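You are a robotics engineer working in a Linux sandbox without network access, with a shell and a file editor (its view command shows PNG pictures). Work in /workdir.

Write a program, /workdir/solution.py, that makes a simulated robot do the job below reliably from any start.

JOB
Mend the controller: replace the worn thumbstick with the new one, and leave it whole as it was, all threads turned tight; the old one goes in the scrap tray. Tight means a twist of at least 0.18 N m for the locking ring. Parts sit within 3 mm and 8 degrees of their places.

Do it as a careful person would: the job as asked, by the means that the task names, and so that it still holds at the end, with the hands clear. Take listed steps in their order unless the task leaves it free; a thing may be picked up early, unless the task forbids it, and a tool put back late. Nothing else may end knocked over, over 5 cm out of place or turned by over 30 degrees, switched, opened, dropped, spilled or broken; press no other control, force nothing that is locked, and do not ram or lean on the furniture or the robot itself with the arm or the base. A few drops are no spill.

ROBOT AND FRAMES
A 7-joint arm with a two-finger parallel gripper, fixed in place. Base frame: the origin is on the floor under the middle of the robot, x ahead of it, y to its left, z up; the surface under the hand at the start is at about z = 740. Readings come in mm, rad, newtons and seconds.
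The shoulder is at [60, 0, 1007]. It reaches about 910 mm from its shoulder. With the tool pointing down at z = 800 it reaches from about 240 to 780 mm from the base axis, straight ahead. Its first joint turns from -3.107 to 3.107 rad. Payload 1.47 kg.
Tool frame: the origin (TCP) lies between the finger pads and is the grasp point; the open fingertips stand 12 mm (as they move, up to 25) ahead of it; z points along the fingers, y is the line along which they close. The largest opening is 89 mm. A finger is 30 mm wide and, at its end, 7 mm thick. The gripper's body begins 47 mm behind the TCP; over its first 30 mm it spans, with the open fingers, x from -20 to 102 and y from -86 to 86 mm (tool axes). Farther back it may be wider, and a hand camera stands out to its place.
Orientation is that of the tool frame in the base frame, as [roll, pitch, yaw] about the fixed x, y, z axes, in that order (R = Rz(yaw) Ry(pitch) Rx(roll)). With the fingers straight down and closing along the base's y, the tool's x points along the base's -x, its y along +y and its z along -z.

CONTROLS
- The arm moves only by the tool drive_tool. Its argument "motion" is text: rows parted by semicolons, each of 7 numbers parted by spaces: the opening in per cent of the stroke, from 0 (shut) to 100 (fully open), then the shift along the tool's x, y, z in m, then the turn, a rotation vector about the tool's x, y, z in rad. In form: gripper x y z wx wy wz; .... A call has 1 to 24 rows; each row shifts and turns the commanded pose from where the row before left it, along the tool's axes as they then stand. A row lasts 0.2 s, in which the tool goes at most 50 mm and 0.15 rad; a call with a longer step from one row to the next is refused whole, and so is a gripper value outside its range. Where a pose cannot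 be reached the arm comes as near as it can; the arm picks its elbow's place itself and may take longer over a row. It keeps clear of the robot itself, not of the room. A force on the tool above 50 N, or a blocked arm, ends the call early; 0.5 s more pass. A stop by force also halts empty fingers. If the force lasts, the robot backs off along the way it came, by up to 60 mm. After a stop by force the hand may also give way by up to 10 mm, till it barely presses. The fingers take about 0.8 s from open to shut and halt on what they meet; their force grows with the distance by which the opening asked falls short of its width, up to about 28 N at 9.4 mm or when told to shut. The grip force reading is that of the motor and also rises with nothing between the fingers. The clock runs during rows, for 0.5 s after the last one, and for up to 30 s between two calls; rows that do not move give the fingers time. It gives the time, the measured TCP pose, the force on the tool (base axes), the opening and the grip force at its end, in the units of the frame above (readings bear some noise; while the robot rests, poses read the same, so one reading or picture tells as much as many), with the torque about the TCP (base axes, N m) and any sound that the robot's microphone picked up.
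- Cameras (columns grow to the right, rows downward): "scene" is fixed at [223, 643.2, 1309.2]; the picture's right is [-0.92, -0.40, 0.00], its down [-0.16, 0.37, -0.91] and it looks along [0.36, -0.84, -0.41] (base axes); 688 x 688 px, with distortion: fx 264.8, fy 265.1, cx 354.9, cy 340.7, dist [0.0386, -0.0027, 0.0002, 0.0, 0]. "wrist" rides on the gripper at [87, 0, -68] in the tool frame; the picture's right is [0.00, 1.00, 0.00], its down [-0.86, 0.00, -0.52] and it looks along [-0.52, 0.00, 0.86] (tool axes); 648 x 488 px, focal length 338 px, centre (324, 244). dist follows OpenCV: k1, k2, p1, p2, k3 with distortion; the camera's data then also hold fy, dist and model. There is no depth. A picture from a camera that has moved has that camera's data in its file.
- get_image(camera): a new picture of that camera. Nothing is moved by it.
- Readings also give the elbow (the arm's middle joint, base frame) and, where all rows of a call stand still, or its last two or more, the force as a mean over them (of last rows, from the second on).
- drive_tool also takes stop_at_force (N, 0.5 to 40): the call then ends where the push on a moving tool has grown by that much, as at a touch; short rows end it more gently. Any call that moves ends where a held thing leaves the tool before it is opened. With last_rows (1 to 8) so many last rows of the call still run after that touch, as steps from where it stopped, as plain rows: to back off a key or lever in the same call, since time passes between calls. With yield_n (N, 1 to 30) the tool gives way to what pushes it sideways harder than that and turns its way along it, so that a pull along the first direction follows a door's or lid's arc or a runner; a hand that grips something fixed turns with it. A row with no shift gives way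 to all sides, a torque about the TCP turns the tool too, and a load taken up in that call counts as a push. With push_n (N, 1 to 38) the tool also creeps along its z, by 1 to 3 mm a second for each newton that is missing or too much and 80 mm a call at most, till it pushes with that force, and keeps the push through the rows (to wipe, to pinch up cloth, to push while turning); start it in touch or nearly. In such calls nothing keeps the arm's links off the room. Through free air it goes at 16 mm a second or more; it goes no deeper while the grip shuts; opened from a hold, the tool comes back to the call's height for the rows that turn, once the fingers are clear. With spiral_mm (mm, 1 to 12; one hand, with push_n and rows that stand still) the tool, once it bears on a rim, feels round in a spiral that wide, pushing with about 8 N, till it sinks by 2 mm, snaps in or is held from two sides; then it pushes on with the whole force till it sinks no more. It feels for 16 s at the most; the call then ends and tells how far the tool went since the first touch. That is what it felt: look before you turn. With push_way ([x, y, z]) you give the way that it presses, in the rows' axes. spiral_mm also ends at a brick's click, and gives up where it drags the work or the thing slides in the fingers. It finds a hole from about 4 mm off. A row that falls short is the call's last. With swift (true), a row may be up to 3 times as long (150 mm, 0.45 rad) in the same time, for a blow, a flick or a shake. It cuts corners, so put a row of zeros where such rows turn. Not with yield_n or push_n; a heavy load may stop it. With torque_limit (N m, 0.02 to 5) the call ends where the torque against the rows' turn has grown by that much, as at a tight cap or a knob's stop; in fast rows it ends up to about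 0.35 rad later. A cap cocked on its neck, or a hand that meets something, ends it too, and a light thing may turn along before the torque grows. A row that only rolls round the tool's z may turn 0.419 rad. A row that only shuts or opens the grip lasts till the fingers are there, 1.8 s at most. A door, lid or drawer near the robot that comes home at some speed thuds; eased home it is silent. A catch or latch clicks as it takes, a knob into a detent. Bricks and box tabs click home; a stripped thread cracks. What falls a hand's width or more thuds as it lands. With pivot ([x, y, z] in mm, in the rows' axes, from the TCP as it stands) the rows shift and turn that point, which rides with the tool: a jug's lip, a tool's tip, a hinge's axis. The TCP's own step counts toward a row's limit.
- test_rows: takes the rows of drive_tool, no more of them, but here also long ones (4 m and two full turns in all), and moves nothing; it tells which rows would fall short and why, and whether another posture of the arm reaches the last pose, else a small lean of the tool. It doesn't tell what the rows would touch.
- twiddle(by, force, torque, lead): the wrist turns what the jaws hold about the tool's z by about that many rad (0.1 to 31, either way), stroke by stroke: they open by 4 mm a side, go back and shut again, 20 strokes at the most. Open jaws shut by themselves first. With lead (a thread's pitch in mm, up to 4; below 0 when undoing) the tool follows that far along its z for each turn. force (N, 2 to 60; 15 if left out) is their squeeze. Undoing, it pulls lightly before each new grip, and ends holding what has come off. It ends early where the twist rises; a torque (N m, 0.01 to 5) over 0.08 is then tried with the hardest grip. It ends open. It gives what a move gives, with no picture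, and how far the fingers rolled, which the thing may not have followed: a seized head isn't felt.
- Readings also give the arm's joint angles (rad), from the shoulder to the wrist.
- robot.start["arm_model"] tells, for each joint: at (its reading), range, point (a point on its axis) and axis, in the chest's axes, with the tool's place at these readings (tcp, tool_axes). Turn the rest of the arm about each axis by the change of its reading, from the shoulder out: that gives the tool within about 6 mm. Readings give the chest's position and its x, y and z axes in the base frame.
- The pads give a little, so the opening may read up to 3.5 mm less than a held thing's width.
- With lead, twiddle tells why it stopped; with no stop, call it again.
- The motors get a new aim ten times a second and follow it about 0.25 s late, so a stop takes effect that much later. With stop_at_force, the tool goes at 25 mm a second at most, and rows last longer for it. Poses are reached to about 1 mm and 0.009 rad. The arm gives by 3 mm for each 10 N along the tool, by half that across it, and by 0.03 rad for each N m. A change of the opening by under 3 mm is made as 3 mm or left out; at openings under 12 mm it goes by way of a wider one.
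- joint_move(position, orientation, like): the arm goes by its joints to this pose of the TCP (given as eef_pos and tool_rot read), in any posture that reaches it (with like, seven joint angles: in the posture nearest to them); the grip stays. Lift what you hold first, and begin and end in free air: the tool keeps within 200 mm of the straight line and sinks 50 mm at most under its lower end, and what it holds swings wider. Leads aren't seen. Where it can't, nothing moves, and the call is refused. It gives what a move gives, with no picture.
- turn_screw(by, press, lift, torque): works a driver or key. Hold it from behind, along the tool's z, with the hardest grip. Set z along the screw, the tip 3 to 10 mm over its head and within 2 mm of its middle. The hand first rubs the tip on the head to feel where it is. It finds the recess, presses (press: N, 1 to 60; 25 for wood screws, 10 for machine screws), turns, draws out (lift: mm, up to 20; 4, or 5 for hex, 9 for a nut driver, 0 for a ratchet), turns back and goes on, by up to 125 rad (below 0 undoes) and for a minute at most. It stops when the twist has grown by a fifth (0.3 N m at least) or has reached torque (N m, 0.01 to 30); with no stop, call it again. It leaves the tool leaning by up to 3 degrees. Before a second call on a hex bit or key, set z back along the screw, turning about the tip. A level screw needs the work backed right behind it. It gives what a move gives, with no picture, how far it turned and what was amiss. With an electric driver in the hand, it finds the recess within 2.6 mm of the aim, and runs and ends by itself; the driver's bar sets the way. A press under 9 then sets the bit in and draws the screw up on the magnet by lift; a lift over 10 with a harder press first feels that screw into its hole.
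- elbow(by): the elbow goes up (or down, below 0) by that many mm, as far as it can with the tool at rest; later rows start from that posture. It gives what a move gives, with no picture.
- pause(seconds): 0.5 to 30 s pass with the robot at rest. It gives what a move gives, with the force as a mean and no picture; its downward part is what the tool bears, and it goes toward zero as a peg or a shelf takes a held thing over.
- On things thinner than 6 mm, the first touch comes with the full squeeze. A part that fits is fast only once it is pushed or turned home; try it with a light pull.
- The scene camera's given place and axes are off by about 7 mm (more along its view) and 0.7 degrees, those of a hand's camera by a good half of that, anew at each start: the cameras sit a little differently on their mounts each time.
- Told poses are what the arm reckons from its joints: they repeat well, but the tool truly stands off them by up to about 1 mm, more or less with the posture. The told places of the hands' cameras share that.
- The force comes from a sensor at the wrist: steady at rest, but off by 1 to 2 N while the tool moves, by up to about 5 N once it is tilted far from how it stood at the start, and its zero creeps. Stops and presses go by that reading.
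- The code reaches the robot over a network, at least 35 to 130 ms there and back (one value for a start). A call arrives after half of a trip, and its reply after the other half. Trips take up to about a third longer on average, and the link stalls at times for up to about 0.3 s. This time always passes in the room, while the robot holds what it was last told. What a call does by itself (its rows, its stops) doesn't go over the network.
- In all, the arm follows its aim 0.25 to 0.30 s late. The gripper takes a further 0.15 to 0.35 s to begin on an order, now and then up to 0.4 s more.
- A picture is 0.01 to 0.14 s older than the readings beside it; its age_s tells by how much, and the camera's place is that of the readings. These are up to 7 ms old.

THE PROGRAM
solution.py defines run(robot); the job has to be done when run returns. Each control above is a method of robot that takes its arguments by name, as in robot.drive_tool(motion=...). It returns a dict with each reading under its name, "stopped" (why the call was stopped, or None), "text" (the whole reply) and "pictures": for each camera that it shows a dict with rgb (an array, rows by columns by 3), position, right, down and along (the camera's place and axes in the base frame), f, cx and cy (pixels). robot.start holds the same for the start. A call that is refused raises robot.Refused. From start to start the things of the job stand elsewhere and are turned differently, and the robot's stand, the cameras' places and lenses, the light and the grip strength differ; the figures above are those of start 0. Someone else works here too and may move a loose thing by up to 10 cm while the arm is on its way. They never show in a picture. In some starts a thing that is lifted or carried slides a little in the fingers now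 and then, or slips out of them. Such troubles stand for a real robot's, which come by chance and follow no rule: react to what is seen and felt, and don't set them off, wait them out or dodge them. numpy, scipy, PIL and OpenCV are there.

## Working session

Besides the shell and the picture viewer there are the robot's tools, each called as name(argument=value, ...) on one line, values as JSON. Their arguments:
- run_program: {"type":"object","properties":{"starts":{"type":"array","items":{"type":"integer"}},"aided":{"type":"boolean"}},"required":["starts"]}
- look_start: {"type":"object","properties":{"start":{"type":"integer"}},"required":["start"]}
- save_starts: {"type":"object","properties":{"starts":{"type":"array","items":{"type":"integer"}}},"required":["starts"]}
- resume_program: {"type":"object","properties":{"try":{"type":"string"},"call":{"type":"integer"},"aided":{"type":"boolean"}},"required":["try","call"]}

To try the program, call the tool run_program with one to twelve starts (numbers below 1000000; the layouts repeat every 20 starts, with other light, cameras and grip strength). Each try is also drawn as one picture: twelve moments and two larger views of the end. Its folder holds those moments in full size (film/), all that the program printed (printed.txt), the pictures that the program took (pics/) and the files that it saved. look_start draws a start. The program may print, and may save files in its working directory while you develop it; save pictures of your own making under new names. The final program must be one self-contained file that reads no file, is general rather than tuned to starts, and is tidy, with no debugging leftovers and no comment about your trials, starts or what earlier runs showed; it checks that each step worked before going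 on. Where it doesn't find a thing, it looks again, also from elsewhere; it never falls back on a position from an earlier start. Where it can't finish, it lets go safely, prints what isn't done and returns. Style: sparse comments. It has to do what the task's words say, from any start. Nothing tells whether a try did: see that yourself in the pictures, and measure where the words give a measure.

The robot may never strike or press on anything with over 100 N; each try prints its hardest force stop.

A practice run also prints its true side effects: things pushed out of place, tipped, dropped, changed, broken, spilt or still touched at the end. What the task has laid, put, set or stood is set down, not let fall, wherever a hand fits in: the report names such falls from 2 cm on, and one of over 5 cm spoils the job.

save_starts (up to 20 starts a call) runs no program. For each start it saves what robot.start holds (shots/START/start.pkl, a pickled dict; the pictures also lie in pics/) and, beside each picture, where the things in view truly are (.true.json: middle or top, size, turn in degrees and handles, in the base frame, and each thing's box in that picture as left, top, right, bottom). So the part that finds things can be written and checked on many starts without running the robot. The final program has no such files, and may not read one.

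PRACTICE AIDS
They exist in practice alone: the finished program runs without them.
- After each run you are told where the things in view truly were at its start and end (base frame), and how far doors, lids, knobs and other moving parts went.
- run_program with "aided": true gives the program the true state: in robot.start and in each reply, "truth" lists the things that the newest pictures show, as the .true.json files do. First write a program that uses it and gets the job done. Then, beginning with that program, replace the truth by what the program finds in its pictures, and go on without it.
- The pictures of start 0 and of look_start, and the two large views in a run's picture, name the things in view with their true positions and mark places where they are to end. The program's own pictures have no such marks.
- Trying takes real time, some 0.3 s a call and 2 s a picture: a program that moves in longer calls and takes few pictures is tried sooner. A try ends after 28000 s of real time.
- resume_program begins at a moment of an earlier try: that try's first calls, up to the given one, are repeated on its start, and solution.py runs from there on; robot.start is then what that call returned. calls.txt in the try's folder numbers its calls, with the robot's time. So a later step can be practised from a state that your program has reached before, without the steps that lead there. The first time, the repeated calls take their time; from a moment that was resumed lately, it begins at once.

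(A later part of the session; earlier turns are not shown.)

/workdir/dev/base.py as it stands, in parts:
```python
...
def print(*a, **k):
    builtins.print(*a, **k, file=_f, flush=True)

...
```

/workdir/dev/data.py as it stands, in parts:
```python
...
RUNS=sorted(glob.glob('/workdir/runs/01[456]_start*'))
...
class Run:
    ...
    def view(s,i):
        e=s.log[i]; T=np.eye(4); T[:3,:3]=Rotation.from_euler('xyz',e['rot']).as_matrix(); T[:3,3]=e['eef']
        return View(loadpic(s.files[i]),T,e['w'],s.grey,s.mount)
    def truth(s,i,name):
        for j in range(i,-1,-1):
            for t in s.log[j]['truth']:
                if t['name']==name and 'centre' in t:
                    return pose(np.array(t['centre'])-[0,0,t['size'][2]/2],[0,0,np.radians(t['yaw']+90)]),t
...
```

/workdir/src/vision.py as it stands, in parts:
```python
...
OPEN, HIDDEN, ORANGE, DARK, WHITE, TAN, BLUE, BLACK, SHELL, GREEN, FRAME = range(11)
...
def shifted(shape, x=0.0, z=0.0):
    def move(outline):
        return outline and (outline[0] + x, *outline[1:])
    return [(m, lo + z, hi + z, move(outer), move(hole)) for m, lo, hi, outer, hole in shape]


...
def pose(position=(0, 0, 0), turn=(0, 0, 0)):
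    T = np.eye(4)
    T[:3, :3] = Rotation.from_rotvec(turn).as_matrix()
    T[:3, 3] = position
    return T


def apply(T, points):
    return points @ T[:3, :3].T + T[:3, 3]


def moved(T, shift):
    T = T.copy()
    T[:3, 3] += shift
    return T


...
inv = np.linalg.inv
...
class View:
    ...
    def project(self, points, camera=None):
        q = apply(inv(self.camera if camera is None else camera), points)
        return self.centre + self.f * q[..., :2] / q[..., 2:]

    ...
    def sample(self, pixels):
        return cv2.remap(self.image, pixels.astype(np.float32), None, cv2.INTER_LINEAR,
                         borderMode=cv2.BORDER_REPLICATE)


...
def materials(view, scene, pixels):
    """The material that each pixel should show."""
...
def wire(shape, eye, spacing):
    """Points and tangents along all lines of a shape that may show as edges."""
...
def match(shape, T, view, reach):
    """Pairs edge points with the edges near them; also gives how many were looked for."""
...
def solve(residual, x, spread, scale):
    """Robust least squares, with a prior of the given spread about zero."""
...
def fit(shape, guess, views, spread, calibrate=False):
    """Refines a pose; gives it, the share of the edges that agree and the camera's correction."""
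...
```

View /workdir/tmp/a.png

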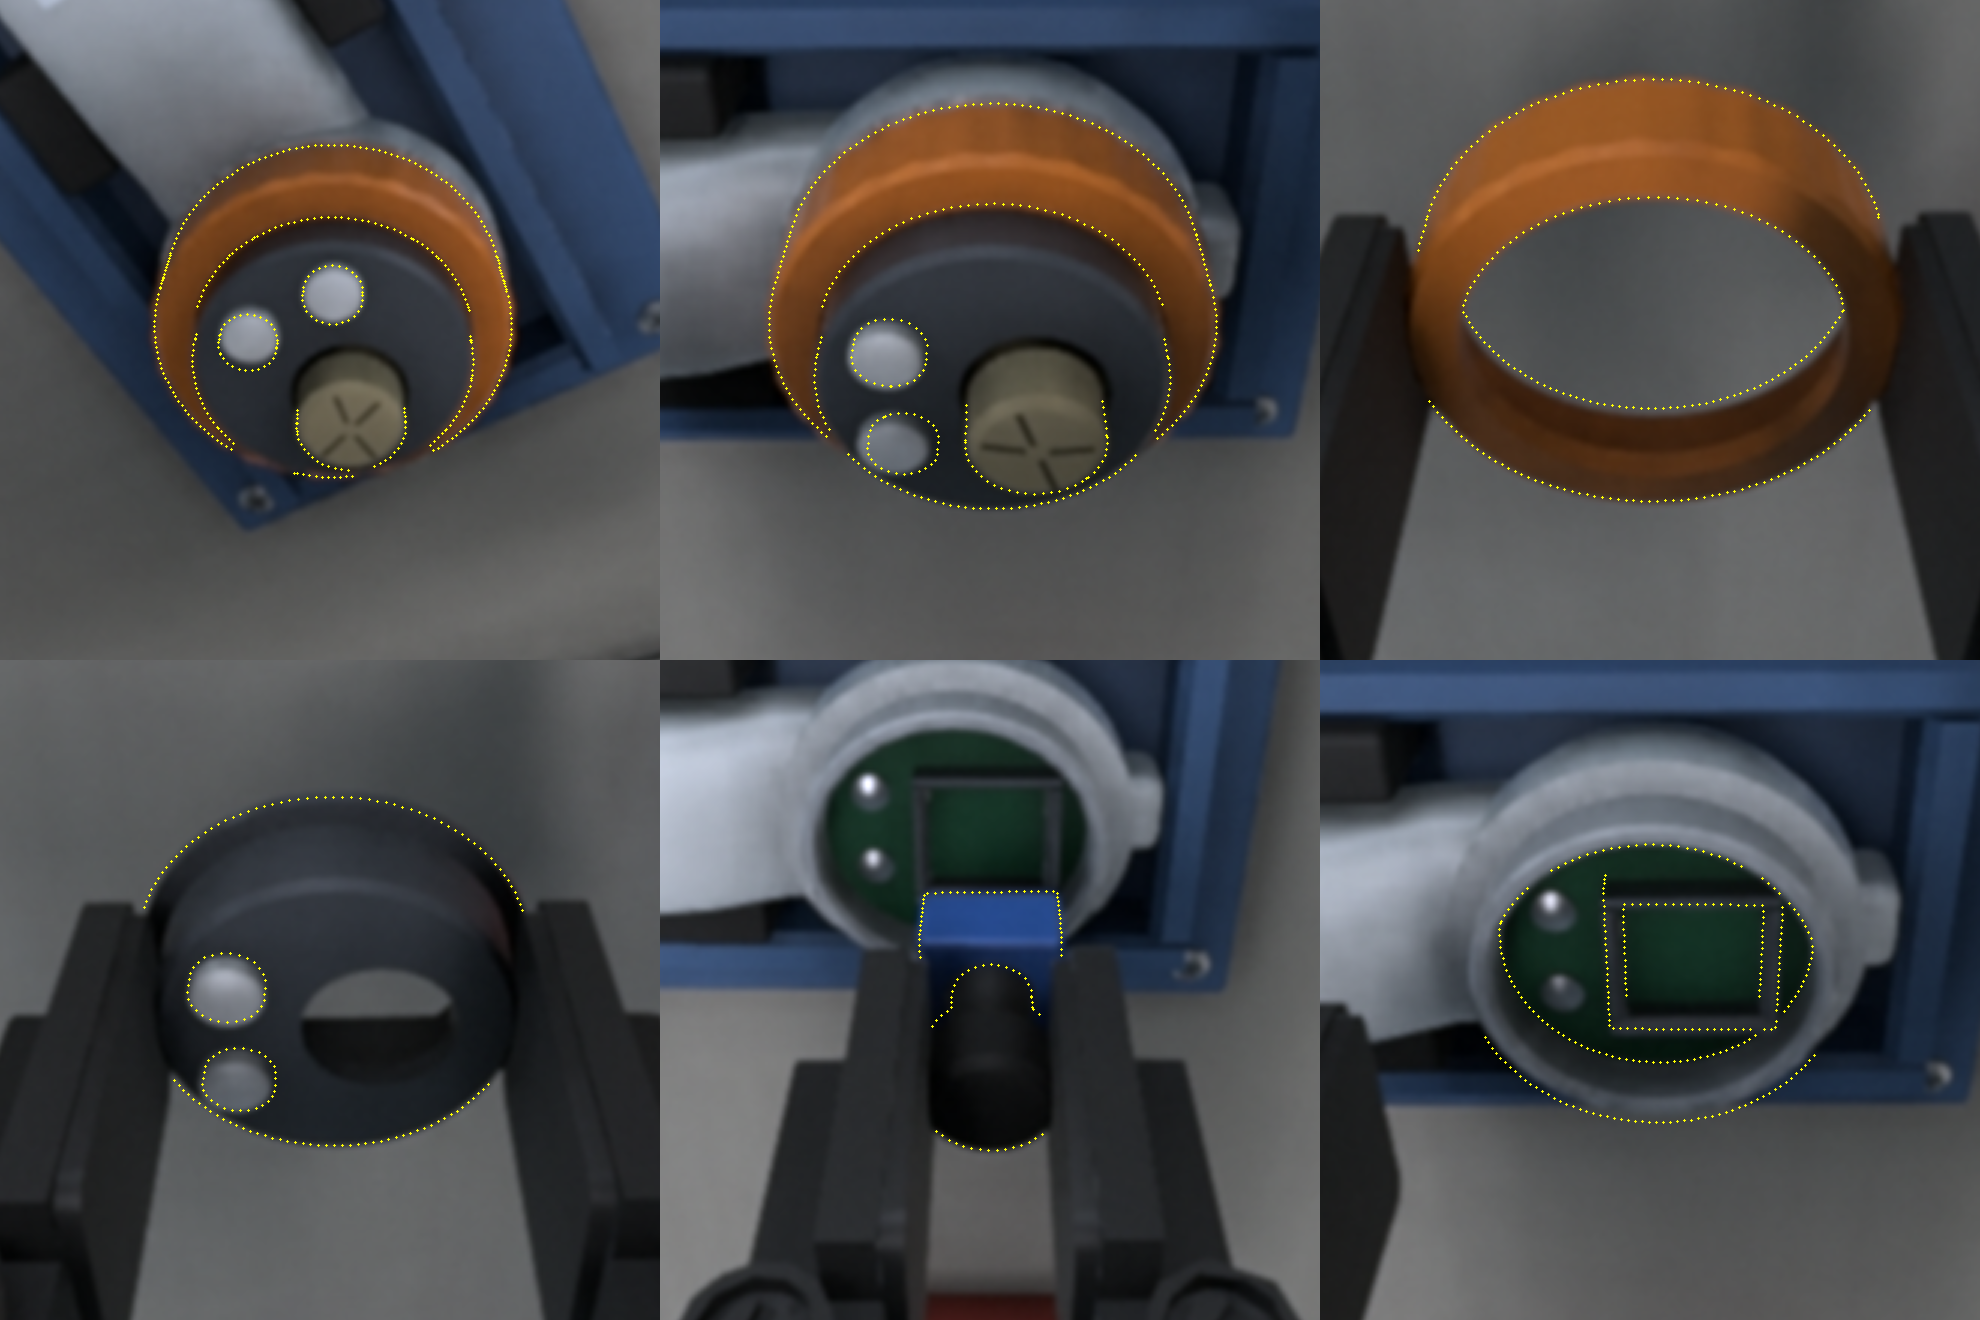

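```bash
cd /workdir/dev
cat > dims.py <<'EOF'
from data import *
import os,pickle
from multiprocessing import Pool
from scipy.spatial import cKDTree
D0=dict(ro=28.3,rb=24.3,rl=22.0,rh=12.5,rc=27.5,
 pf=24.5,pz0=4,pr=21.3,ph=15.5,pc=20.4,bx=-11.7,by=7.5,br=4.2,bh=17.3,
 sb=9,sh=11,sn=5.2,sc0=21,sr=8,st=29.5,sk=7.3,
 no=24.3,ni=21.3,nh=9,fo=11.5,fi=9.4,fh=4,fx=5,ng=21.3,
 zr=0.6,zp=5,zs=0.0)
def shapes(d):
    g=type('o',(),d)
    RING=[(ORANGE,0,8.5,(0,0,g.ro),(0,0,g.rb)),(ORANGE,8.5,g.rh-.9,(0,0,g.ro),(0,0,g.rl)),(ORANGE,g.rh-.9,g.rh,(0,0,g.rc),(0,0,g.rl))]
    PLATE=[(DARK,0,g.pz0,(0,0,20.5),None),(DARK,g.pz0,g.pz0+1.5,(0,0,g.pf),None),(DARK,g.pz0+1.5,g.ph-1,(0,0,g.pr),None),(DARK,g.ph-1,g.ph,(0,0,g.pc),None),
      (HIDDEN,g.ph-1,g.ph+.1,(5,0,9.6),None),(WHITE,g.ph,g.bh,(g.bx,g.by,g.br),None),(WHITE,g.ph,g.bh,(g.bx,-g.by,g.br),None)]
    def st(a,b): return [(a,0,g.sh,(0,0,g.sb,g.sb),None),(b,g.sh,g.sc0,(0,0,g.sn),None),(b,g.sc0,g.st-.8,(0,0,g.sr),None),(b,g.st-.8,g.st,(0,0,g.sk),None)]
    NEW,WORN=st(BLUE,BLACK),st(TAN,TAN)
    NECK=[(HIDDEN,-20,-.2,(0,0,30),None),(SHELL,-.1,0,(0,0,28),(0,0,g.ng)),(SHELL,0,g.nh,(0,0,g.no),(0,0,g.ni)),(GREEN,-.1,0,(0,0,g.ng),None),
      (FRAME,0,g.fh,(g.fx,0,g.fo,g.fo),(g.fx,0,g.fi,g.fi)),(HIDDEN,0,2,(-13,7.5,3.5),None),(HIDDEN,0,2,(-13,-7.5,3.5),None)]
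    r,p,w,n=shifted(RING,0,g.zr),shifted(PLATE,0,g.zp),shifted(WORN,g.fx,g.zs),shifted(NEW,g.fx,g.zs)
    return dict(RING=RING,PLATE=PLATE,NEW=NEW,WORN=WORN,NECK=NECK,WHOLE=r+p+w,NPW=NECK+p+w,NW=NECK+w,NN=NECK+n)
rest=[.4,.4,.25,.002,.002,.03]; held=[.5,.5,.5,.015,.015,.03]; body=[.6,.6,.25,.003,.003,.03]
GR=[('WHOLE',(2,3,4,5),'locking ring',770,rest)]+[('RING',(i,),'locking ring',None,held) for i in (8,49)]+[('RING',(11,),'locking ring',740,rest),('RING',(46,47),'locking ring',740,rest),
 ('NPW',(12,13),'face plate',770,body),('PLATE',(16,),'face plate',None,held),('PLATE',(41,),'face plate',None,held),('PLATE',(19,),'face plate',740,rest),('PLATE',(38,39),'face plate',740,rest),
 ('NW',(20,21),'worn thumbstick',770,body),('NECK',(28,29),'seat',770,body),('NN',(37,),'new thumbstick',770,body),('NEW',(30,31),'new thumbstick',744,rest),('NEW',(33,),'new thumbstick',None,held),('NEW',(35,),'new thumbstick',None,held),('WORN',(24,),'worn thumbstick',None,held)]
def one(arg):
    d,D,x=arg; r=Run(d); S=shapes(D); keys=list(D); nd=len(keys)
    Sp=[shapes({**D,k:D[k]+1e-4}) for k in keys]
    G=[]
    for name,idx,tn,z,sp in GR:
        T,t=r.truth(idx[0] if tn!='seat' else 20,tn if tn!='seat' else 'worn thumbstick')
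        if name in('NW','NECK','NN'): T=T@pose([-5,0,0])
        if z: T[2,3]=z
        G.append((name,[r.view(i) for i in idx],T,np.array(sp),t['tilt']<3 and not(z is None and np.linalg.norm(T[:3,3]-r.log[idx[0]]['eef'])>60)))
    first=x is None
    n=9+6*len(G)
    sp=np.r_[[5,5,5,.01,.01,.01],[.6,.6,.1],np.concatenate([g[3] for g in G])]
    if first:
        x=np.zeros(n); fix=fit(S['WHOLE'],G[0][2],G[0][1],[3,3,.01,.001,.001,.05],True)[2]
        x[:6]=np.r_[fix[:3,3],Rotation.from_matrix(fix[:3,:3]).as_rotvec()]
    stats={}
    for reach in ((5,3,2) if first else (2.5,2)):
        H=np.zeros((n+nd,n+nd)); b=np.zeros(n+nd); H[:n,:n]=np.diag(1/sp**2); b[:n]=x/sp**2
        for k,(name,vs,T0,_,ok) in enumerate(G):
            if not ok: continue
            ids=np.r_[0:9,9+6*k:15+6*k]
            def un(y): return pose(y[:3],y[3:6]),moved(T0@pose(y[9:12],y[12:]),y[6:9])
            for v in vs:
                M,T=un(x[ids]); v.camera=v.told@M
                P,N,seen,tot=match(S[name],T,v,reach)
                if len(P)<10: continue
                def res(y,P=P):
                    M,T=un(y); return ((v.project(apply(T,P),v.told@M)-seen)*N).sum(1)
                r0=res(x[ids]); J=[(res(x[ids]+1e-5*e)-r0)/1e-5 for e in np.eye(15)]
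                eye=apply(inv(T),v.camera[:3,3])
                if reach==2:
                    W0=wire(S[name],eye,1.0)[0]; j=cKDTree(W0).query(P)[1]
                    for s in Sp:
                        if s[name]==S[name]: J.append(0*r0); continue
                        W1=wire(s[name],eye,1.0)[0]
                        if len(W1)!=len(W0):
                            dd,jj=cKDTree(W1).query(P); P1=np.where(dd[:,None]<.01,W1[jj],P)
                        else: P1=W1[j]
                        J.append(np.clip((res(x[ids],P1)-r0)/1e-4,-8,8))
                    ii=np.r_[ids,n:n+nd]
                    stats.setdefault(name,[]).append([np.mean(abs(r0)<1)*len(r0)/tot,np.median(abs(r0))])
                else: ii=ids
                J=np.array(J); JW=J/(1+(r0/(reach/2.5))**2)**2
                H[np.ix_(ii,ii)]+=JW@J.T; b[ii]+=JW@r0
        Hi=np.linalg.inv(H[:n,:n]); x=x-Hi@b[:n]
    return x,H[n:,n:]-H[n:,:n]@Hi@H[:n,n:],b[n:]-H[n:,:n]@Hi@b[:n],Hi@H[:n,n:],stats
if __name__=='__main__':
    D=dict(D0); X=[None]*len(RUNS); keys=list(D); d0=np.array([D0[k] for k in keys])
    with Pool(2) as p:
        for it in range(7):
            out=p.map(one,[(d,D,x) for d,x in zip(RUNS,X)])
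            cur=np.array([D[k] for k in keys])
            dx=-np.linalg.solve(sum(o[1] for o in out)+np.eye(len(keys))*20,sum(o[2] for o in out)+(cur-d0)*20)
            X=[o[0]-o[3]@dx for o in out]; D={k:float(v) for k,v in zip(keys,cur+dx)}
            print(it,abs(dx).max().round(2),flush=True)
    print({k:round(v,2) for k,v in D.items()})
    for k in out[0][4]: print(k,np.mean(sum([o[4].get(k,[]) for o in out],[]),0))
    X=np.array(X); print('mount sd',X[:,:3].std(0),np.degrees(X[:,3:6].std(0)),'mean',X[:,:3].mean(0),np.degrees(X[:,3:6].mean(0)),'off',X[:,6:9].mean(0),X[:,6:9].std(0))
    for k,g in enumerate(GR): print(g[:2],X[:,9+6*k:12+6*k].mean(0),X[:,9+6*k:12+6*k].std(0),np.degrees(X[:,12+6*k:15+6*k].mean(0)),np.degrees(X[:,12+6*k:15+6*k].std(0)))
    pickle.dump((D,X),open('dims.pkl','wb'))
EOF
export OMP_NUM_THREADS=1 OPENBLAS_NUM_THREADS=1; time python3 dims.py
```

```text
0 0.94
1 0.54
2 0.48
3 0.13
4 0.07
5 0.05
6 0.03
{'ro': 28.1, 'rb': 25.77, 'rl': 21.66, 'rh': 12.35, 'rc': 27.26, 'pf': 24.28, 'pz0': 3.16, 'pr': 21.22, 'ph': 15.7, 'pc': 20.39, 'bx': -12.08, 'by': 7.04, 'br': 4.07, 'bh': 17.87, 'sb': 8.89, 'sh': 10.47, 'sn': 5.66, 'sc0': 21.61, 'sr': 7.8, 'st': 29.17, 'sk': 7.03, 'no': 24.09, 'ni': 21.74, 'nh': 7.72, 'fo': 11.63, 'fi': 9.65, 'fh': 4.32, 'fx': 4.95, 'ng': 21.5, 'zr': 0.99, 'zp': 5.05, 'zs': 0.42}
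WHOLE [0.95 0.24]
RING [0.91 0.24]
NPW [0.81 0.3 ]
PLATE [0.88 0.27]
NW [0.66 0.4 ]
NECK [0.83 0.31]
NN [0.74 0.29]
NEW [0.87 0.23]
WORN [0.28 0.11]
mount sd [2.33 2.03 4.37] [0.24 0.23 0.22] mean [ 0.36 -0.18 -0.76] [-0.06 -0.05  0.01] off [ 0.07 -0.44  0.  ] [0.34 0.47 0.  ]
('WHOLE', (2, 3, 4, 5)) [-0.05  0.4   0.07] [0.14 0.22 0.15] [ 0.  -0.   0.2] [0.04 0.03 0.16]
('RING', (8,)) [0.03 0.07 0.16] [0.32 0.27 0.27] [ 0.02  0.09 -0.  ] [0.17 0.2  0.  ]
('RING', (49,)) [0.02 0.1  0.17] [0.33 0.29 0.24] [ 0.05  0.09 -0.  ] [0.14 0.11 0.  ]
('RING', (11,)) [-0.07 -0.13 -0.09] [0.22 0.32 0.14] [ 0.03 -0.02  0.  ] [0.02 0.03 0.  ]
('RING', (46, 47)) [-0.21 -0.03 -0.12] [0.26 0.26 0.15] [ 0.02 -0.01 -0.  ] [0.04 0.04 0.  ]
('NPW', (12, 13)) [ 0.01 -0.12 -0.17] [0.29 0.34 0.17] [-0.03 -0.04  0.32] [0.07 0.06 0.34]
('PLATE', (16,)) [-0.   -0.34 -0.44] [0.29 0.35 0.35] [ 0.47 -0.07 -0.26] [0.73 0.43 0.8 ]
('PLATE', (41,)) [-0.09 -0.33 -0.46] [0.3  0.4  0.36] [ 0.5  -0.13 -0.24] [0.72 0.34 0.68]
('PLATE', (19,)) [0.13 0.11 0.22] [0.38 0.27 0.1 ] [-0.01  0.    0.47] [0.01 0.01 0.26]
('PLATE', (38, 39)) [-0.2   0.07  0.  ] [0.3  0.25 0.25] [-0.04 -0.    0.25] [0.02 0.02 0.33]
('NW', (20, 21)) [0.25 0.35 0.14] [0.32 0.4  0.13] [ 0.01 -0.09 -0.1 ] [0.06 0.1  0.56]
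('NECK', (28, 29)) [-0.09  0.25 -0.09] [0.38 0.38 0.22] [0.02 0.01 0.05] [0.09 0.05 0.54]
('NN', (37,)) [0.1  0.03 0.13] [0.4  0.51 0.09] [-0.    0.01 -0.01] [0.05 0.1  0.6 ]
('NEW', (30, 31)) [ 0.05 -0.23 -0.01] [0.26 0.22 0.16] [-0.    0.01 -0.03] [0.01 0.02 0.31]
('NEW', (33,)) [ 0.16 -0.3   0.  ] [0.18 0.29 0.22] [-0.09  0.11 -0.05] [0.22 0.2  0.3 ]
('NEW', (35,)) [-0.03  0.09  0.21] [0.28 0.35 0.19] [0.41 0.1  0.12] [0.2  0.24 0.26]
('WORN', (24,)) [-0.02 -0.06  0.07] [0.16 0.12 0.14] [ 0.07 -0.03 -0.  ] [0.14 0.18 0.01]
real	1m53.933s
user	3m31.009s
sys	0m5.628s
```

```bash
cd /workdir/dev
python3 - <<'EOF'
import pickle,glob,json
d=pickle.load(open('/workdir/shots/0/start.pkl','rb'))
print(d['arm_model']); print(d['text'][-600:])
for s in range(20):
    T={}
    for f in glob.glob(f'/workdir/shots/{s}/pics/*.true.json'):
        for t in json.load(open(f))['things']:
            if 'centre' in t: T[t['name']]=t
    for f in glob.glob(f'/workdir/runs/01[456]_start{s}/log.json'):
        for e in json.load(open(f))[:3]:
            for t in e['truth']:
                if 'centre' in t: T[t['name']]=t
    print(s,*[f"{k[:6]} {[int(v) for v in T[k]['centre']]} {int(T[k]['yaw'])};" for k in ('locking ring','new thumbstick','leaflet') if k in T], T.get('leaflet',{}).get('size'),T.get('leaflet',{}).get('tilt'))
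EOF
cat ../runs/015_start9/printed.txt | tail -20 | cut -c1-600
```

```text
{'at': [-0.52953, 0.01833, -0.06528, 1.87483, 0.00105, 1.24826, 2.54661], 'range': [[-3.05433, 3.05433], [-2.02458, 2.05949], [-3.05433, 3.05433], [-0.05236, 3.15905], [-3.05433, 3.05433], [-1.65806, 3.10669], [-3.05433, 3.05433]], 'point': [[60.0, 0.0, 0.0], [60.0, 0.0, 0.0], [64.6, -2.7, 293.0], [108.1, -32.1, 292.0], [397.5, -228.0, 257.0], [397.5, -228.0, 257.0], [460.4, -270.6, 160.0]], 'axis': [[0.0, 0.0, 1.0], [0.5052, 0.863, 0.0], [0.0157, -0.0092, 0.9998], [0.5604, 0.8282, -0.0012], [0.7854, -0.5318, -0.3167], [0.5606, 0.8281, -0.0003], [0.0, -0.0003, -1.0]], 'slides': [False, False, False, False, False, False, False], 'tcp': [460.4, -270.6, 10.2], 'tool_axes': [[-1.0, 0.0002, 0.0], [0.0003, 1.0, -0.0003], [0.0, -0.0003, -1.0]]}
time: 0.0
eef_pos: [460.2, -270.4, 1017.2]
tool_rot: [-3.142, 0.0, 3.141]
ft_force: [0.0, 0.0, 0.0]
ft_torque: [0.0, 0.0, 0.0]
gripper_width: 88.8
grasp_force: 0.0
joint angles: [-0.529, 0.017, -0.065, 1.874, 0.002, 1.248, 2.546]
elbow: [108.1, -31.9, 1299.0]
chest position: [-0.0, -0.1, 1007.1]
chest axes: [[1.0, 0.0, 0.0], [0.0, 1.0, 0.0], [0.0, 0.0, 1.0]]
0 lockin [625, 150, 777] -90; new th [528, 260, 759] -98; None None
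1 lockin [675, 200, 777] -90; new th [687, 368, 759] -49; None None
2 lockin [725, 200, 777] -90; new th [614, 376, 759] -75; leafle [946, 143, 873] -77; [420.0, 193.0, 265.0] 0
3 lockin [625, 200, 777] -90; new th [561, 423, 759] -117; leafle [815, 169, 873] -92; [420.0, 193.0, 265.0] 0
4 lockin [675, 150, 777] -90; new th [715, 323, 759] -81; None None
5 lockin [675, 150, 777] -90; new th [601, 295, 759] -51; leafle [864, 158, 873] -91; [420.0, 193.0, 265.0] 0
6 lockin [625, 200, 777] -90; new th [606, 436, 759] -118; leafle [844, 252, 873] -86; [420.0, 193.0, 265.0] 0
7 lockin [725, 150, 777] -90; new th [653, 380, 759] -124; None None
8 lockin [625, 200, 777] -90; new th [606, 402, 759] -110; leafle [793, 269, 873] -96; [420.0, 193.0, 265.0] 0
9 lockin [625, 100, 777] -90; new th [569, 348, 759] -57; leafle [796, 77, 873] -93; [420.0, 193.0, 265.0] 0
10 lockin [625, 100, 777] -90; new th [617, 335, 759] -74; leafle [869, 58, 873] -78; [420.0, 193.0, 265.0] 0
11 lockin [725, 200, 777] -90; new th [667, 364, 759] -121; leafle [942, 210, 873] -79; [420.0, 193.0, 265.0] 0
12 lockin [675, 200, 777] -90; new th [733, 445, 759] -55; None None
13 lockin [675, 150, 777] -90; new th [669, 284, 759] -89; leafle [893, 173, 873] -106; [420.0, 193.0, 265.0] 0
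14 lockin [675, 200, 777] -90; new th [670, 332, 759] -78; leafle [854, 250, 873] -94; [420.0, 193.0, 265.0] 0
15 lockin [625, 200, 777] -90; new th [525, 412, 759] -80; leafle [800, 302, 873] -90; [420.0, 193.0, 265.0] 0
16 lockin [625, 200, 777] -90; new th [654, 386, 759] -74; leafle [884, 245, 873] -85; [420.0, 193.0, 265.0] 0
17 lockin [625, 200, 777] -90; new th [632, 429, 759] -51; None None
18 lockin [625, 200, 777] -90; new th [653, 331, 759] -46; leafle [846, 184, 873] -93; [420.0, 193.0, 265.0] 0
19 lockin [725, 200, 777] -90; new th [676, 446, 759] -104; None None
```

```bash
cd /workdir/dev; cat > t2.py <<'EOF'
from dims import *
D,X=pickle.load(open('dims.pkl','rb')); S=shapes(D)
acc={}
names='OPEN HIDDEN ORANGE DARK WHITE TAN BLUE BLACK SHELL GREEN FRAME'.split()
for d,x in zip(RUNS,X):
    r=Run(d); r.mount=pose(x[:3],x[3:6])
    for k,(name,idx,tn,z,sp) in enumerate(GR):
        T,t=r.truth(idx[0] if tn!='seat' else 20,tn if tn!='seat' else 'worn thumbstick')
        if name in('NW','NECK','NN'): T=T@pose([-5,0,0])
        if z: T[2,3]=z
        T=moved(T@pose(x[9+6*k:12+6*k],x[12+6*k:15+6*k]),x[6:9])
        v=r.view(idx[0]); c=v.project(T[:3,3]+[0,0,10]).astype(int)
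        g=np.stack(np.meshgrid(np.arange(-80,80,2),np.arange(-80,80,2)),-1)+c
        L=materials(v,[(S[name],T)]+v.screens,g.reshape(-1,2)).reshape(80,80); I=v.sample(g)
        for m in (0,*range(2,11)):
            mk=cv2.erode((L==m).astype(np.uint8),np.ones((2,2)))>0
            if mk.sum()>8 and (m or name in('RING','PLATE')): acc.setdefault((names[m],name+('held' if z is None else '')),[]).append(np.median(I[mk],0))
    for i in (0,1):
        v=r.view(i); c=r.truth(0,'locking ring')[0][:3,3]
        for nm,p in (('cradle',c+[-50,45,-25]),('red',c+[0,-220,-26]),('table',c+[-200,0,-30])):
            acc.setdefault((nm,''),[]).append(v.sample(v.project(p)[None,None])[0,0])
for k in sorted(acc):
    A=np.array(acc[k]); l=np.log(A+.1); a,b=l[:,0]-l[:,1],l[:,1]-l[:,2]
    print('%-8s%-10s'%k,np.median(A,0),'lum',np.percentile(A.mean(1),[2,98]),'a',np.percentile(a,[2,50,98]),'b',np.percentile(b,[2,50,98]))
EOF
export OMP_NUM_THREADS=1; python3 t2.py
```

```text
BLACK   NEW        [0.21 0.22 0.24] lum [0.19 0.26] a [-0.04 -0.03 -0.01] b [-0.07 -0.04 -0.02]
BLACK   NEWheld    [0.09 0.1  0.11] lum [0.04 0.13] a [-0.05 -0.03  0.  ] b [-0.06 -0.03 -0.  ]
BLACK   NN         [0.19 0.2  0.21] lum [0.17 0.27] a [-0.05 -0.03 -0.01] b [-0.07 -0.05 -0.02]
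BLUE    NEW        [0.29 0.44 0.77] lum [0.41 0.59] a [-0.36 -0.31 -0.28] b [-0.5  -0.47 -0.44]
BLUE    NEWheld    [0.27 0.5  0.88] lum [0.41 0.73] a [-0.53 -0.45 -0.37] b [-0.6  -0.51 -0.45]
BLUE    NN         [0.2  0.36 0.69] lum [0.35 0.49] a [-0.45 -0.42 -0.38] b [-0.56 -0.52 -0.48]
DARK    NPW        [0.34 0.37 0.42] lum [0.33 0.43] a [-0.07 -0.06 -0.05] b [-0.11 -0.09 -0.08]
DARK    PLATE      [0.36 0.39 0.45] lum [0.36 0.51] a [-0.09 -0.07 -0.06] b [-0.13 -0.1  -0.08]
DARK    PLATEheld  [0.29 0.32 0.36] lum [0.27 0.4 ] a [-0.08 -0.06 -0.04] b [-0.14 -0.09 -0.07]
DARK    WHOLE      [0.4  0.41 0.46] lum [0.36 0.47] a [-0.04 -0.02 -0.01] b [-0.1  -0.08 -0.07]
FRAME   NECK       [0.28 0.33 0.35] lum [0.28 0.36] a [-0.2  -0.12 -0.08] b [-0.08 -0.05  0.05]
FRAME   NN         [0.15 0.2  0.24] lum [0.14 0.26] a [-0.22 -0.14 -0.09] b [-0.25 -0.14 -0.04]
FRAME   NW         [0.21 0.22 0.22] lum [0.18 0.29] a [-0.1  -0.04 -0.02] b [-0.05  0.    0.05]
GREEN   NECK       [0.14 0.3  0.23] lum [0.2  0.27] a [-0.56 -0.51 -0.46] b [0.17 0.19 0.22]
GREEN   NN         [0.13 0.26 0.2 ] lum [0.17 0.26] a [-0.52 -0.46 -0.42] b [0.16 0.18 0.22]
GREEN   NW         [0.14 0.27 0.21] lum [0.17 0.24] a [-0.5  -0.45 -0.41] b [0.16 0.19 0.23]
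OPEN    PLATE      [0.61 0.62 0.63] lum [0.56 0.78] a [-0.04 -0.02 -0.01] b [-0.04 -0.01  0.  ]
OPEN    PLATEheld  [0.65 0.67 0.68] lum [0.57 0.78] a [-0.05 -0.02 -0.01] b [-0.04 -0.01  0.01]
OPEN    RING       [0.61 0.62 0.63] lum [0.54 0.71] a [-0.03 -0.01  0.  ] b [-0.04 -0.    0.01]
OPEN    RINGheld   [0.69 0.71 0.72] lum [0.59 0.84] a [-0.04 -0.01 -0.  ] b [-0.04 -0.    0.  ]
ORANGE  RING       [1.02 0.59 0.3 ] lum [0.55 0.75] a [0.44 0.47 0.49] b [0.5  0.56 0.61]
ORANGE  RINGheld   [0.73 0.44 0.24] lum [0.4  0.61] a [0.4  0.43 0.5 ] b [0.43 0.48 0.55]
ORANGE  WHOLE      [1.03 0.6  0.3 ] lum [0.56 0.71] a [0.47 0.49 0.51] b [0.52 0.54 0.6 ]
SHELL   NECK       [0.76 0.81 0.87] lum [0.71 0.9 ] a [-0.07 -0.05 -0.04] b [-0.09 -0.06 -0.05]
SHELL   NN         [0.77 0.81 0.87] lum [0.76 0.99] a [-0.07 -0.05 -0.04] b [-0.09 -0.06 -0.05]
SHELL   NPW        [0.81 0.85 0.92] lum [0.75 0.99] a [-0.07 -0.05 -0.04] b [-0.09 -0.07 -0.05]
SHELL   NW         [0.79 0.83 0.89] lum [0.71 1.  ] a [-0.07 -0.05 -0.04] b [-0.09 -0.06 -0.05]
TAN     NPW        [0.75 0.7  0.57] lum [0.58 0.78] a [0.03 0.06 0.07] b [0.15 0.17 0.19]
TAN     NW         [0.7  0.67 0.56] lum [0.55 0.75] a [0.03 0.05 0.06] b [0.14 0.16 0.18]
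TAN     WHOLE      [0.86 0.81 0.67] lum [0.68 0.86] a [0.04 0.06 0.07] b [0.16 0.18 0.19]
TAN     WORNheld   [0.42 0.4  0.33] lum [0.33 0.93] a [0.01 0.05 0.07] b [0.11 0.15 0.19]
WHITE   NPW        [1.06 1.1  1.17] lum [0.96 1.3 ] a [-0.06 -0.03 -0.02] b [-0.08 -0.05 -0.04]
WHITE   PLATE      [1.15 1.2  1.27] lum [1.09 1.47] a [-0.06 -0.03 -0.02] b [-0.08 -0.05 -0.03]
WHITE   PLATEheld  [0.74 0.77 0.81] lum [0.68 0.94] a [-0.07 -0.03 -0.02] b [-0.09 -0.05 -0.03]
WHITE   WHOLE      [1.21 1.26 1.33] lum [1.07 1.42] a [-0.05 -0.03 -0.02] b [-0.07 -0.05 -0.03]
cradle             [0.4  0.55 0.8 ] lum [0.49 0.74] a [-0.31 -0.27 -0.24] b [-0.36 -0.33 -0.31]
red                [1.03 0.36 0.33] lum [0.22 0.69] a [-0.04  0.89  0.93] b [-0.05  0.05  0.08]
table              [0.99 1.   1.  ] lum [0.85 1.18] a [-0.02 -0.01  0.  ] b [-0.02 -0.01  0.01]
```

```bash
cd /workdir
ls dev; sed -n '/^def run/,$p' runs/012_start0/solution.py; cut -c1-170 runs/012_start0/printed.txt | tail -32
```

```text
base.py
data.py
dims.pkl
dims.py
e1.py
e10.py
e11.py
e2.py
e3.py
e4.py
e5.py
e6.py
e7.py
e8.py
e9.py
last.sh
mont.py
t1.py
t2.py
trouble.py
def run(robot):
    a = Arm(robot)
    a.g = 0
    for k in range(26):
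        a.go(R=a.R @ Ro.from_rotvec([0,0,0.02 if k < 14 else 0.04]).as_matrix(), tail=2, tag='more')
        if k % 4 == 3: a.pic()
more t 309.5 [624.6, 148.9, 795.1] [-3.136, 0.005, 2.372] F [-0.17, -2.42, 0.18] T [-0.1, -0.06, 0.46] w 56.4 gf 28.1 
more t 310.8 [624.6, 148.9, 795.2] [-3.135, 0.009, 2.356] F [0.5, -2.06, -0.05] T [-0.11, -0.05, 0.51] w 56.4 gf 27.9 
more t 312.0 [624.3, 149.1, 795.2] [-3.135, 0.001, 2.335] F [0.22, -2.1, 0.13] T [-0.13, -0.03, 0.51] w 56.4 gf 27.4 
more t 313.3 [624.1, 149.5, 795.5] [-3.133, 0.004, 2.314] F [-1.09, -2.23, 0.58] T [-0.11, -0.02, 0.44] w 56.4 gf 27.4 
  | new t 629 149 785 -93 1  | face  625 149 784 -92 1  | locki 625 149 777 -46 1  | worn  625 -70 759 -90 0  | contr 587 150 764 -92 1
more t 314.7 [623.8, 149.7, 795.6] [-3.14, 0.005, 2.291] F [-0.65, -0.92, 0.3] T [-0.08, 0.0, 0.46] w 56.4 gf 28.0 
more t 316.0 [624.3, 149.5, 795.5] [-3.135, 0.005, 2.271] F [-1.99, -1.36, 0.52] T [-0.06, 0.0, 0.41] w 56.4 gf 26.9 
more t 317.2 [624.1, 149.8, 795.6] [-3.135, 0.005, 2.251] F [-0.71, -0.3, 0.06] T [-0.04, -0.05, 0.42] w 56.4 gf 26.9 
more t 318.5 [624.1, 149.8, 795.7] [-3.137, 0.007, 2.233] F [-0.48, -0.04, 0.02] T [-0.01, -0.03, 0.4] w 56.4 gf 26.6 
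  | new t 630 149 785 -93 1  | face  625 149 785 -93 1  | locki 625 149 777 -47 1  | worn  625 -70 759 -90 0  | contr 587 150 764 -92 1
more t 319.9 [624.1, 149.9, 795.7] [-3.136, 0.007, 2.206] F [-0.26, 0.22, 0.2] T [0.0, -0.06, 0.3] w 55.9 gf 27.0 
more t 321.1 [624.1, 150.0, 795.8] [-3.136, 0.007, 2.183] F [-0.29, 0.36, 0.08] T [0.0, -0.04, 0.27] w 55.9 gf 26.3 
more t 322.4 [624.1, 149.9, 795.8] [-3.136, 0.007, 2.171] F [-0.28, 0.27, 0.08] T [-0.03, -0.03, 0.28] w 55.9 gf 25.9 
more t 323.6 [624.1, 150.1, 795.8] [-3.136, 0.007, 2.15] F [-0.51, 0.49, -0.01] T [-0.02, -0.04, 0.31] w 55.7 gf 25.6 
  | new t 630 149 785 -93 1  | face  625 149 785 -93 1  | locki 625 149 778 -47 1  | worn  625 -70 759 -90 0  | contr 587 150 764 -93 1
more t 325.0 [624.2, 149.8, 795.9] [-3.136, 0.007, 2.138] F [-0.52, 0.56, 0.06] T [-0.03, -0.06, 0.57] w 55.7 gf 25.4 
more t 326.3 [624.3, 149.9, 795.9] [-3.135, 0.009, 2.12] F [-0.78, -0.3, 2.05] T [-0.08, -0.03, 0.61] w 55.7 gf 25.8 
more t 327.5 [624.2, 150.2, 795.9] [-3.137, 0.009, 2.084] F [-0.06, -0.03, 0.63] T [-0.04, -0.1, 0.72] w 55.7 gf 26.4 
more t 328.8 [624.4, 150.0, 796.0] [-3.137, 0.007, 2.046] F [-0.6, 0.43, 1.63] T [-0.01, -0.04, 0.82] w 55.7 gf 25.4 
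  | new t 630 149 786 -93 1  | face  625 149 785 -93 1  | locki 625 149 778 -50 1  | worn  625 -70 759 -90 0  | contr 587 150 764 -93 1
more t 330.2 [624.4, 150.2, 795.9] [-3.137, 0.009, 2.004] F [-0.57, 0.39, 2.16] T [-0.02, -0.01, 0.74] w 55.9 gf 26.1 
more t 331.4 [624.4, 150.4, 795.9] [-3.138, 0.007, 1.962] F [-0.27, 1.07, 1.0] T [0.02, -0.13, 0.76] w 55.9 gf 27.2 
more t 332.7 [624.5, 149.4, 796.0] [-3.138, 0.009, 1.918] F [-0.39, 0.82, 0.48] T [0.0, -0.07, 0.62] w 56.4 gf 27.1 
more t 334.0 [624.6, 150.2, 795.6] [-3.14, 0.009, 1.88] F [-0.18, -0.14, 1.72] T [-0.03, -0.05, 0.59] w 56.4 gf 27.8 
  | new t 630 149 786 -93 2  | face  625 149 785 -93 2  | locki 625 149 778 -52 2  | worn  625 -70 759 -90 0  | contr 587 150 764 -93 2
more t 335.4 [624.8, 149.7, 795.5] [-3.14, 0.009, 1.838] F [-0.11, 0.76, 0.86] T [-0.01, -0.08, 0.53] w 56.4 gf 27.6 
more t 336.7 [624.8, 149.7, 795.6] [-3.14, 0.009, 1.796] F [-0.3, 0.37, 0.33] T [-0.02, -0.08, 0.48] w 56.4 gf 27.9 
more t 337.9 [624.9, 149.9, 795.7] [-3.14, 0.009, 1.754] F [-0.39, 0.26, 0.29] T [-0.03, -0.09, 0.44] w 56.4 gf 27.6 
more t 339.2 [624.9, 150.0, 795.7] [3.141, 0.009, 1.707] F [-0.19, 0.38, 0.15] T [0.01, -0.08, 0.27] w 55.9 gf 26.3 
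  | new t 630 149 786 -93 2  | face  625 149 786 -93 2  | locki 625 149 778 -52 2  | worn  625 -70 759 -90 0  | contr 587 150 764 -93 2
more t 340.6 [624.8, 150.1, 795.7] [3.14, 0.009, 1.669] F [1.76, 1.27, 1.34] T [-0.01, -0.11, 0.27] w 55.7 gf 25.2 
more t 341.8 [624.6, 150.8, 795.7] [3.138, 0.007, 1.64] F [0.38, 1.36, 0.56] T [0.03, -0.11, 0.5] w 55.7 gf 25.5 
```

```bash
cd /workdir; grep -E '^(go|set|turn|shut)' runs/016_start20/log.txt | cut -c1-150 | sed -n '4,14p;24,40p'; sed -n '/^def run/,$p' runs/011_start0/solution.py | tail -32
```

```text
go t 14.3 [625.1, 150.0, 850.1] [-3.138, 0.0, 0.52] F [0.11, 0.0, -0.07] T [-0.03, 0.04, 0.0] w 88.8 gf 0.1 
go t 17.1 [625.1, 150.3, 812.1] [-3.138, 0.0, 1.571] F [0.02, 0.12, -0.09] T [-0.01, 0.01, 0.0] w 88.8 gf 0.1 
go t 19.6 [624.6, 150.5, 797.8] [-3.14, -0.003, 0.516] F [0.0, 0.1, -0.3] T [0.0, -0.01, 0.0] w 68.0 gf 0.0 
shut t 21.3 [624.5, 150.4, 798.4] [-3.14, -0.003, 0.516] F [0.04, 0.18, 0.01] T [-0.03, 0.03, -0.01] w 56.1 gf 27.4 
turn t 25.9 [624.9, 150.4, 799.3] [-3.14, 0.002, 2.623] F [0.09, 0.51, -0.01] T [0.0, 0.0, -0.01] w 56.1 gf 26.5 
go t 31.1 [625.0, 150.4, 799.3] [-3.138, -0.003, 0.518] F [0.4, 0.3, 0.1] T [-0.04, 0.07, 0.01] w 67.3 gf 0.0 
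shut t 33.0 [625.2, 150.3, 799.4] [-3.138, -0.003, 0.52] F [0.19, 0.15, 0.1] T [-0.01, 0.04, 0.0] w 56.4 gf 27.5 
turn t 37.4 [625.0, 150.1, 799.9] [-3.138, -0.002, 2.621] F [0.11, 0.28, 0.03] T [0.01, 0.05, 0.02] w 56.4 gf 27.8 
go t 42.5 [625.1, 149.8, 799.5] [-3.14, -0.003, 0.518] F [0.1, 0.2, 0.0] T [-0.03, 0.02, 0.0] w 67.7 gf 0.0 
shut t 44.3 [625.1, 150.2, 799.6] [-3.14, -0.004, 0.52] F [0.18, 0.13, 0.03] T [-0.02, 0.01, 0.0] w 56.1 gf 27.4 
turn t 48.7 [624.9, 150.6, 800.2] [-3.14, -0.002, 2.621] F [-0.1, 0.22, 0.02] T [0.04, 0.0, 0.02] w 56.1 gf 27.6 
go t 89.4 [625.2, 149.0, 801.6] [-3.14, -0.002, 0.522] F [0.1, 0.0, -0.1] T [0.0, 0.0, 0.0] w 67.7 gf 0.0 
shut t 91.3 [625.1, 149.3, 801.7] [-3.14, -0.002, 0.523] F [0.1, 0.09, 0.06] T [-0.03, 0.0, -0.01] w 55.4 gf 27.8 
turn t 95.7 [625.0, 149.1, 802.2] [3.141, 0.003, 2.616] F [0.02, 0.06, 0.05] T [0.0, -0.03, 0.0] w 55.4 gf 27.5 
go t 96.9 [624.3, 149.3, 845.1] [3.141, 0.002, 2.616] F [0.1, 0.2, -0.1] T [-0.04, 0.02, 0.0] w 55.4 gf 27.2 
go t 100.2 [495.5, 20.2, 844.8] [-3.138, -0.002, 1.567] F [0.2, 0.2, 0.1] T [-0.04, 0.04, 0.0] w 55.4 gf 27.5 
go t 101.8 [494.8, 20.6, 778.6] [3.141, 0.003, 1.569] F [-0.1, 0.2, -0.2] T [-0.03, -0.01, 0.01] w 55.4 gf 27.9 
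set t 104.6 [495.6, 20.5, 766.9] [3.14, 0.003, 1.569] F [0.4, 0.0, 0.1] T [0.0, 0.05, 0.01] w 55.4 gf 27.8 stopped in row 11: TOUCH
go t 106.1 [495.5, 20.4, 766.9] [3.141, 0.003, 1.569] F [0.11, -0.04, 0.04] T [0.0, 0.02, 0.01] w 68.6 gf 0.0 
go t 107.1 [495.1, 19.5, 826.6] [3.14, 0.003, 1.569] F [0.1, -0.1, -0.4] T [0.02, 0.02, 0.01] w 68.6 gf 0.0 
go t 108.7 [624.6, 149.5, 845.0] [-3.142, 0.0, 1.569] F [-0.3, 0.5, -0.1] T [-0.07, -0.03, 0.0] w 56.8 gf 0.1 
go t 109.7 [624.0, 149.2, 807.7] [-3.142, -0.003, 1.571] F [0.0, 0.2, -0.2] T [-0.04, -0.01, 0.01] w 56.8 gf 0.0 
go t 111.7 [624.5, 149.1, 808.5] [3.14, -0.003, 1.571] F [0.09, -0.02, 0.05] T [0.01, 0.01, 0.0] w 42.2 gf 27.6 
go t 113.0 [623.8, 149.2, 845.1] [-3.142, -0.003, 1.571] F [0.3, 0.0, 0.1] T [0.0, 0.04, 0.0] w 42.2 gf 27.6 
go t 116.1 [494.6, -100.7, 844.8] [-3.142, -0.001, 1.569] F [-0.1, -0.3, 0.0] T [0.02, 0.0, 0.0] w 42.2 gf 27.5 
go t 117.6 [495.1, -100.4, 786.8] [-3.14, 0.0, 1.571] F [0.3, -0.3, 0.2] T [0.03, 0.05, 0.01] w 42.2 gf 27.8 
set t 120.6 [495.4, -100.3, 773.6] [-3.14, 0.0, 1.571] F [0.4, -0.2, 0.1] T [0.03, 0.04, 0.0] w 42.2 gf 28.2 stopped in row 12: TOUCH
go t 121.9 [495.4, -100.2, 773.6] [-3.14, 0.0, 1.571] F [0.17, -0.02, 0.13] T [-0.01, 0.03, 0.0] w 56.4 gf 0.1 
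def run(robot):
    a = Arm(robot)
    a.g = 40
    R = down(-np.pi/2)
    a.go([500, -90, 848], R, g=64)
    a.go([500, -90, 772.5], R)
    a.go(g=0, tag='shut'); a.pic()
    a.go([500, -90, 845], R)
    a.go([625, 151, 845], R); a.pic()
    a.go([625, 151, 830], R)
    a.go([625, 151, 800], R, step=1.5, stop_at_force=5, tag='ins'); a.pic()
    a.go(g=64, tag='open'); a.pic()
    a.dz(40); a.pic()
    hi, lo = -np.pi/2+1.05, -np.pi/2-1.05
    a.go([500, 21, 848], down(hi), g=78)
    a.go([500, 21, 766])
    a.go(g=0, tag='shut'); a.pic()
    a.go([500, 21, 845])
    a.go([625, 151, 845]); a.pic()
    a.go([625, 151, 825])
    a.go([625, 151, 795], step=1.5, stop_at_force=5, tag='ins'); a.pic()
    for k in range(9):
        p = a.p.copy()
        r = a.go(p - [0, 0, 0.7 + (1 if k == 0 else 0)], down(lo), torque_limit=0.25, tag='turn'); a.pic()
        if r['stopped']: break
        a.go(g=78, tag='open')
        a.go(R=down(hi), rstep=0.4)
        a.go(g=0, tag='shut')
    for k in range(4):
        a.go(R=a.R @ Ro.from_rotvec([0,0,0.02]).as_matrix(), tail=3, tag='more')
    a.pic()
```

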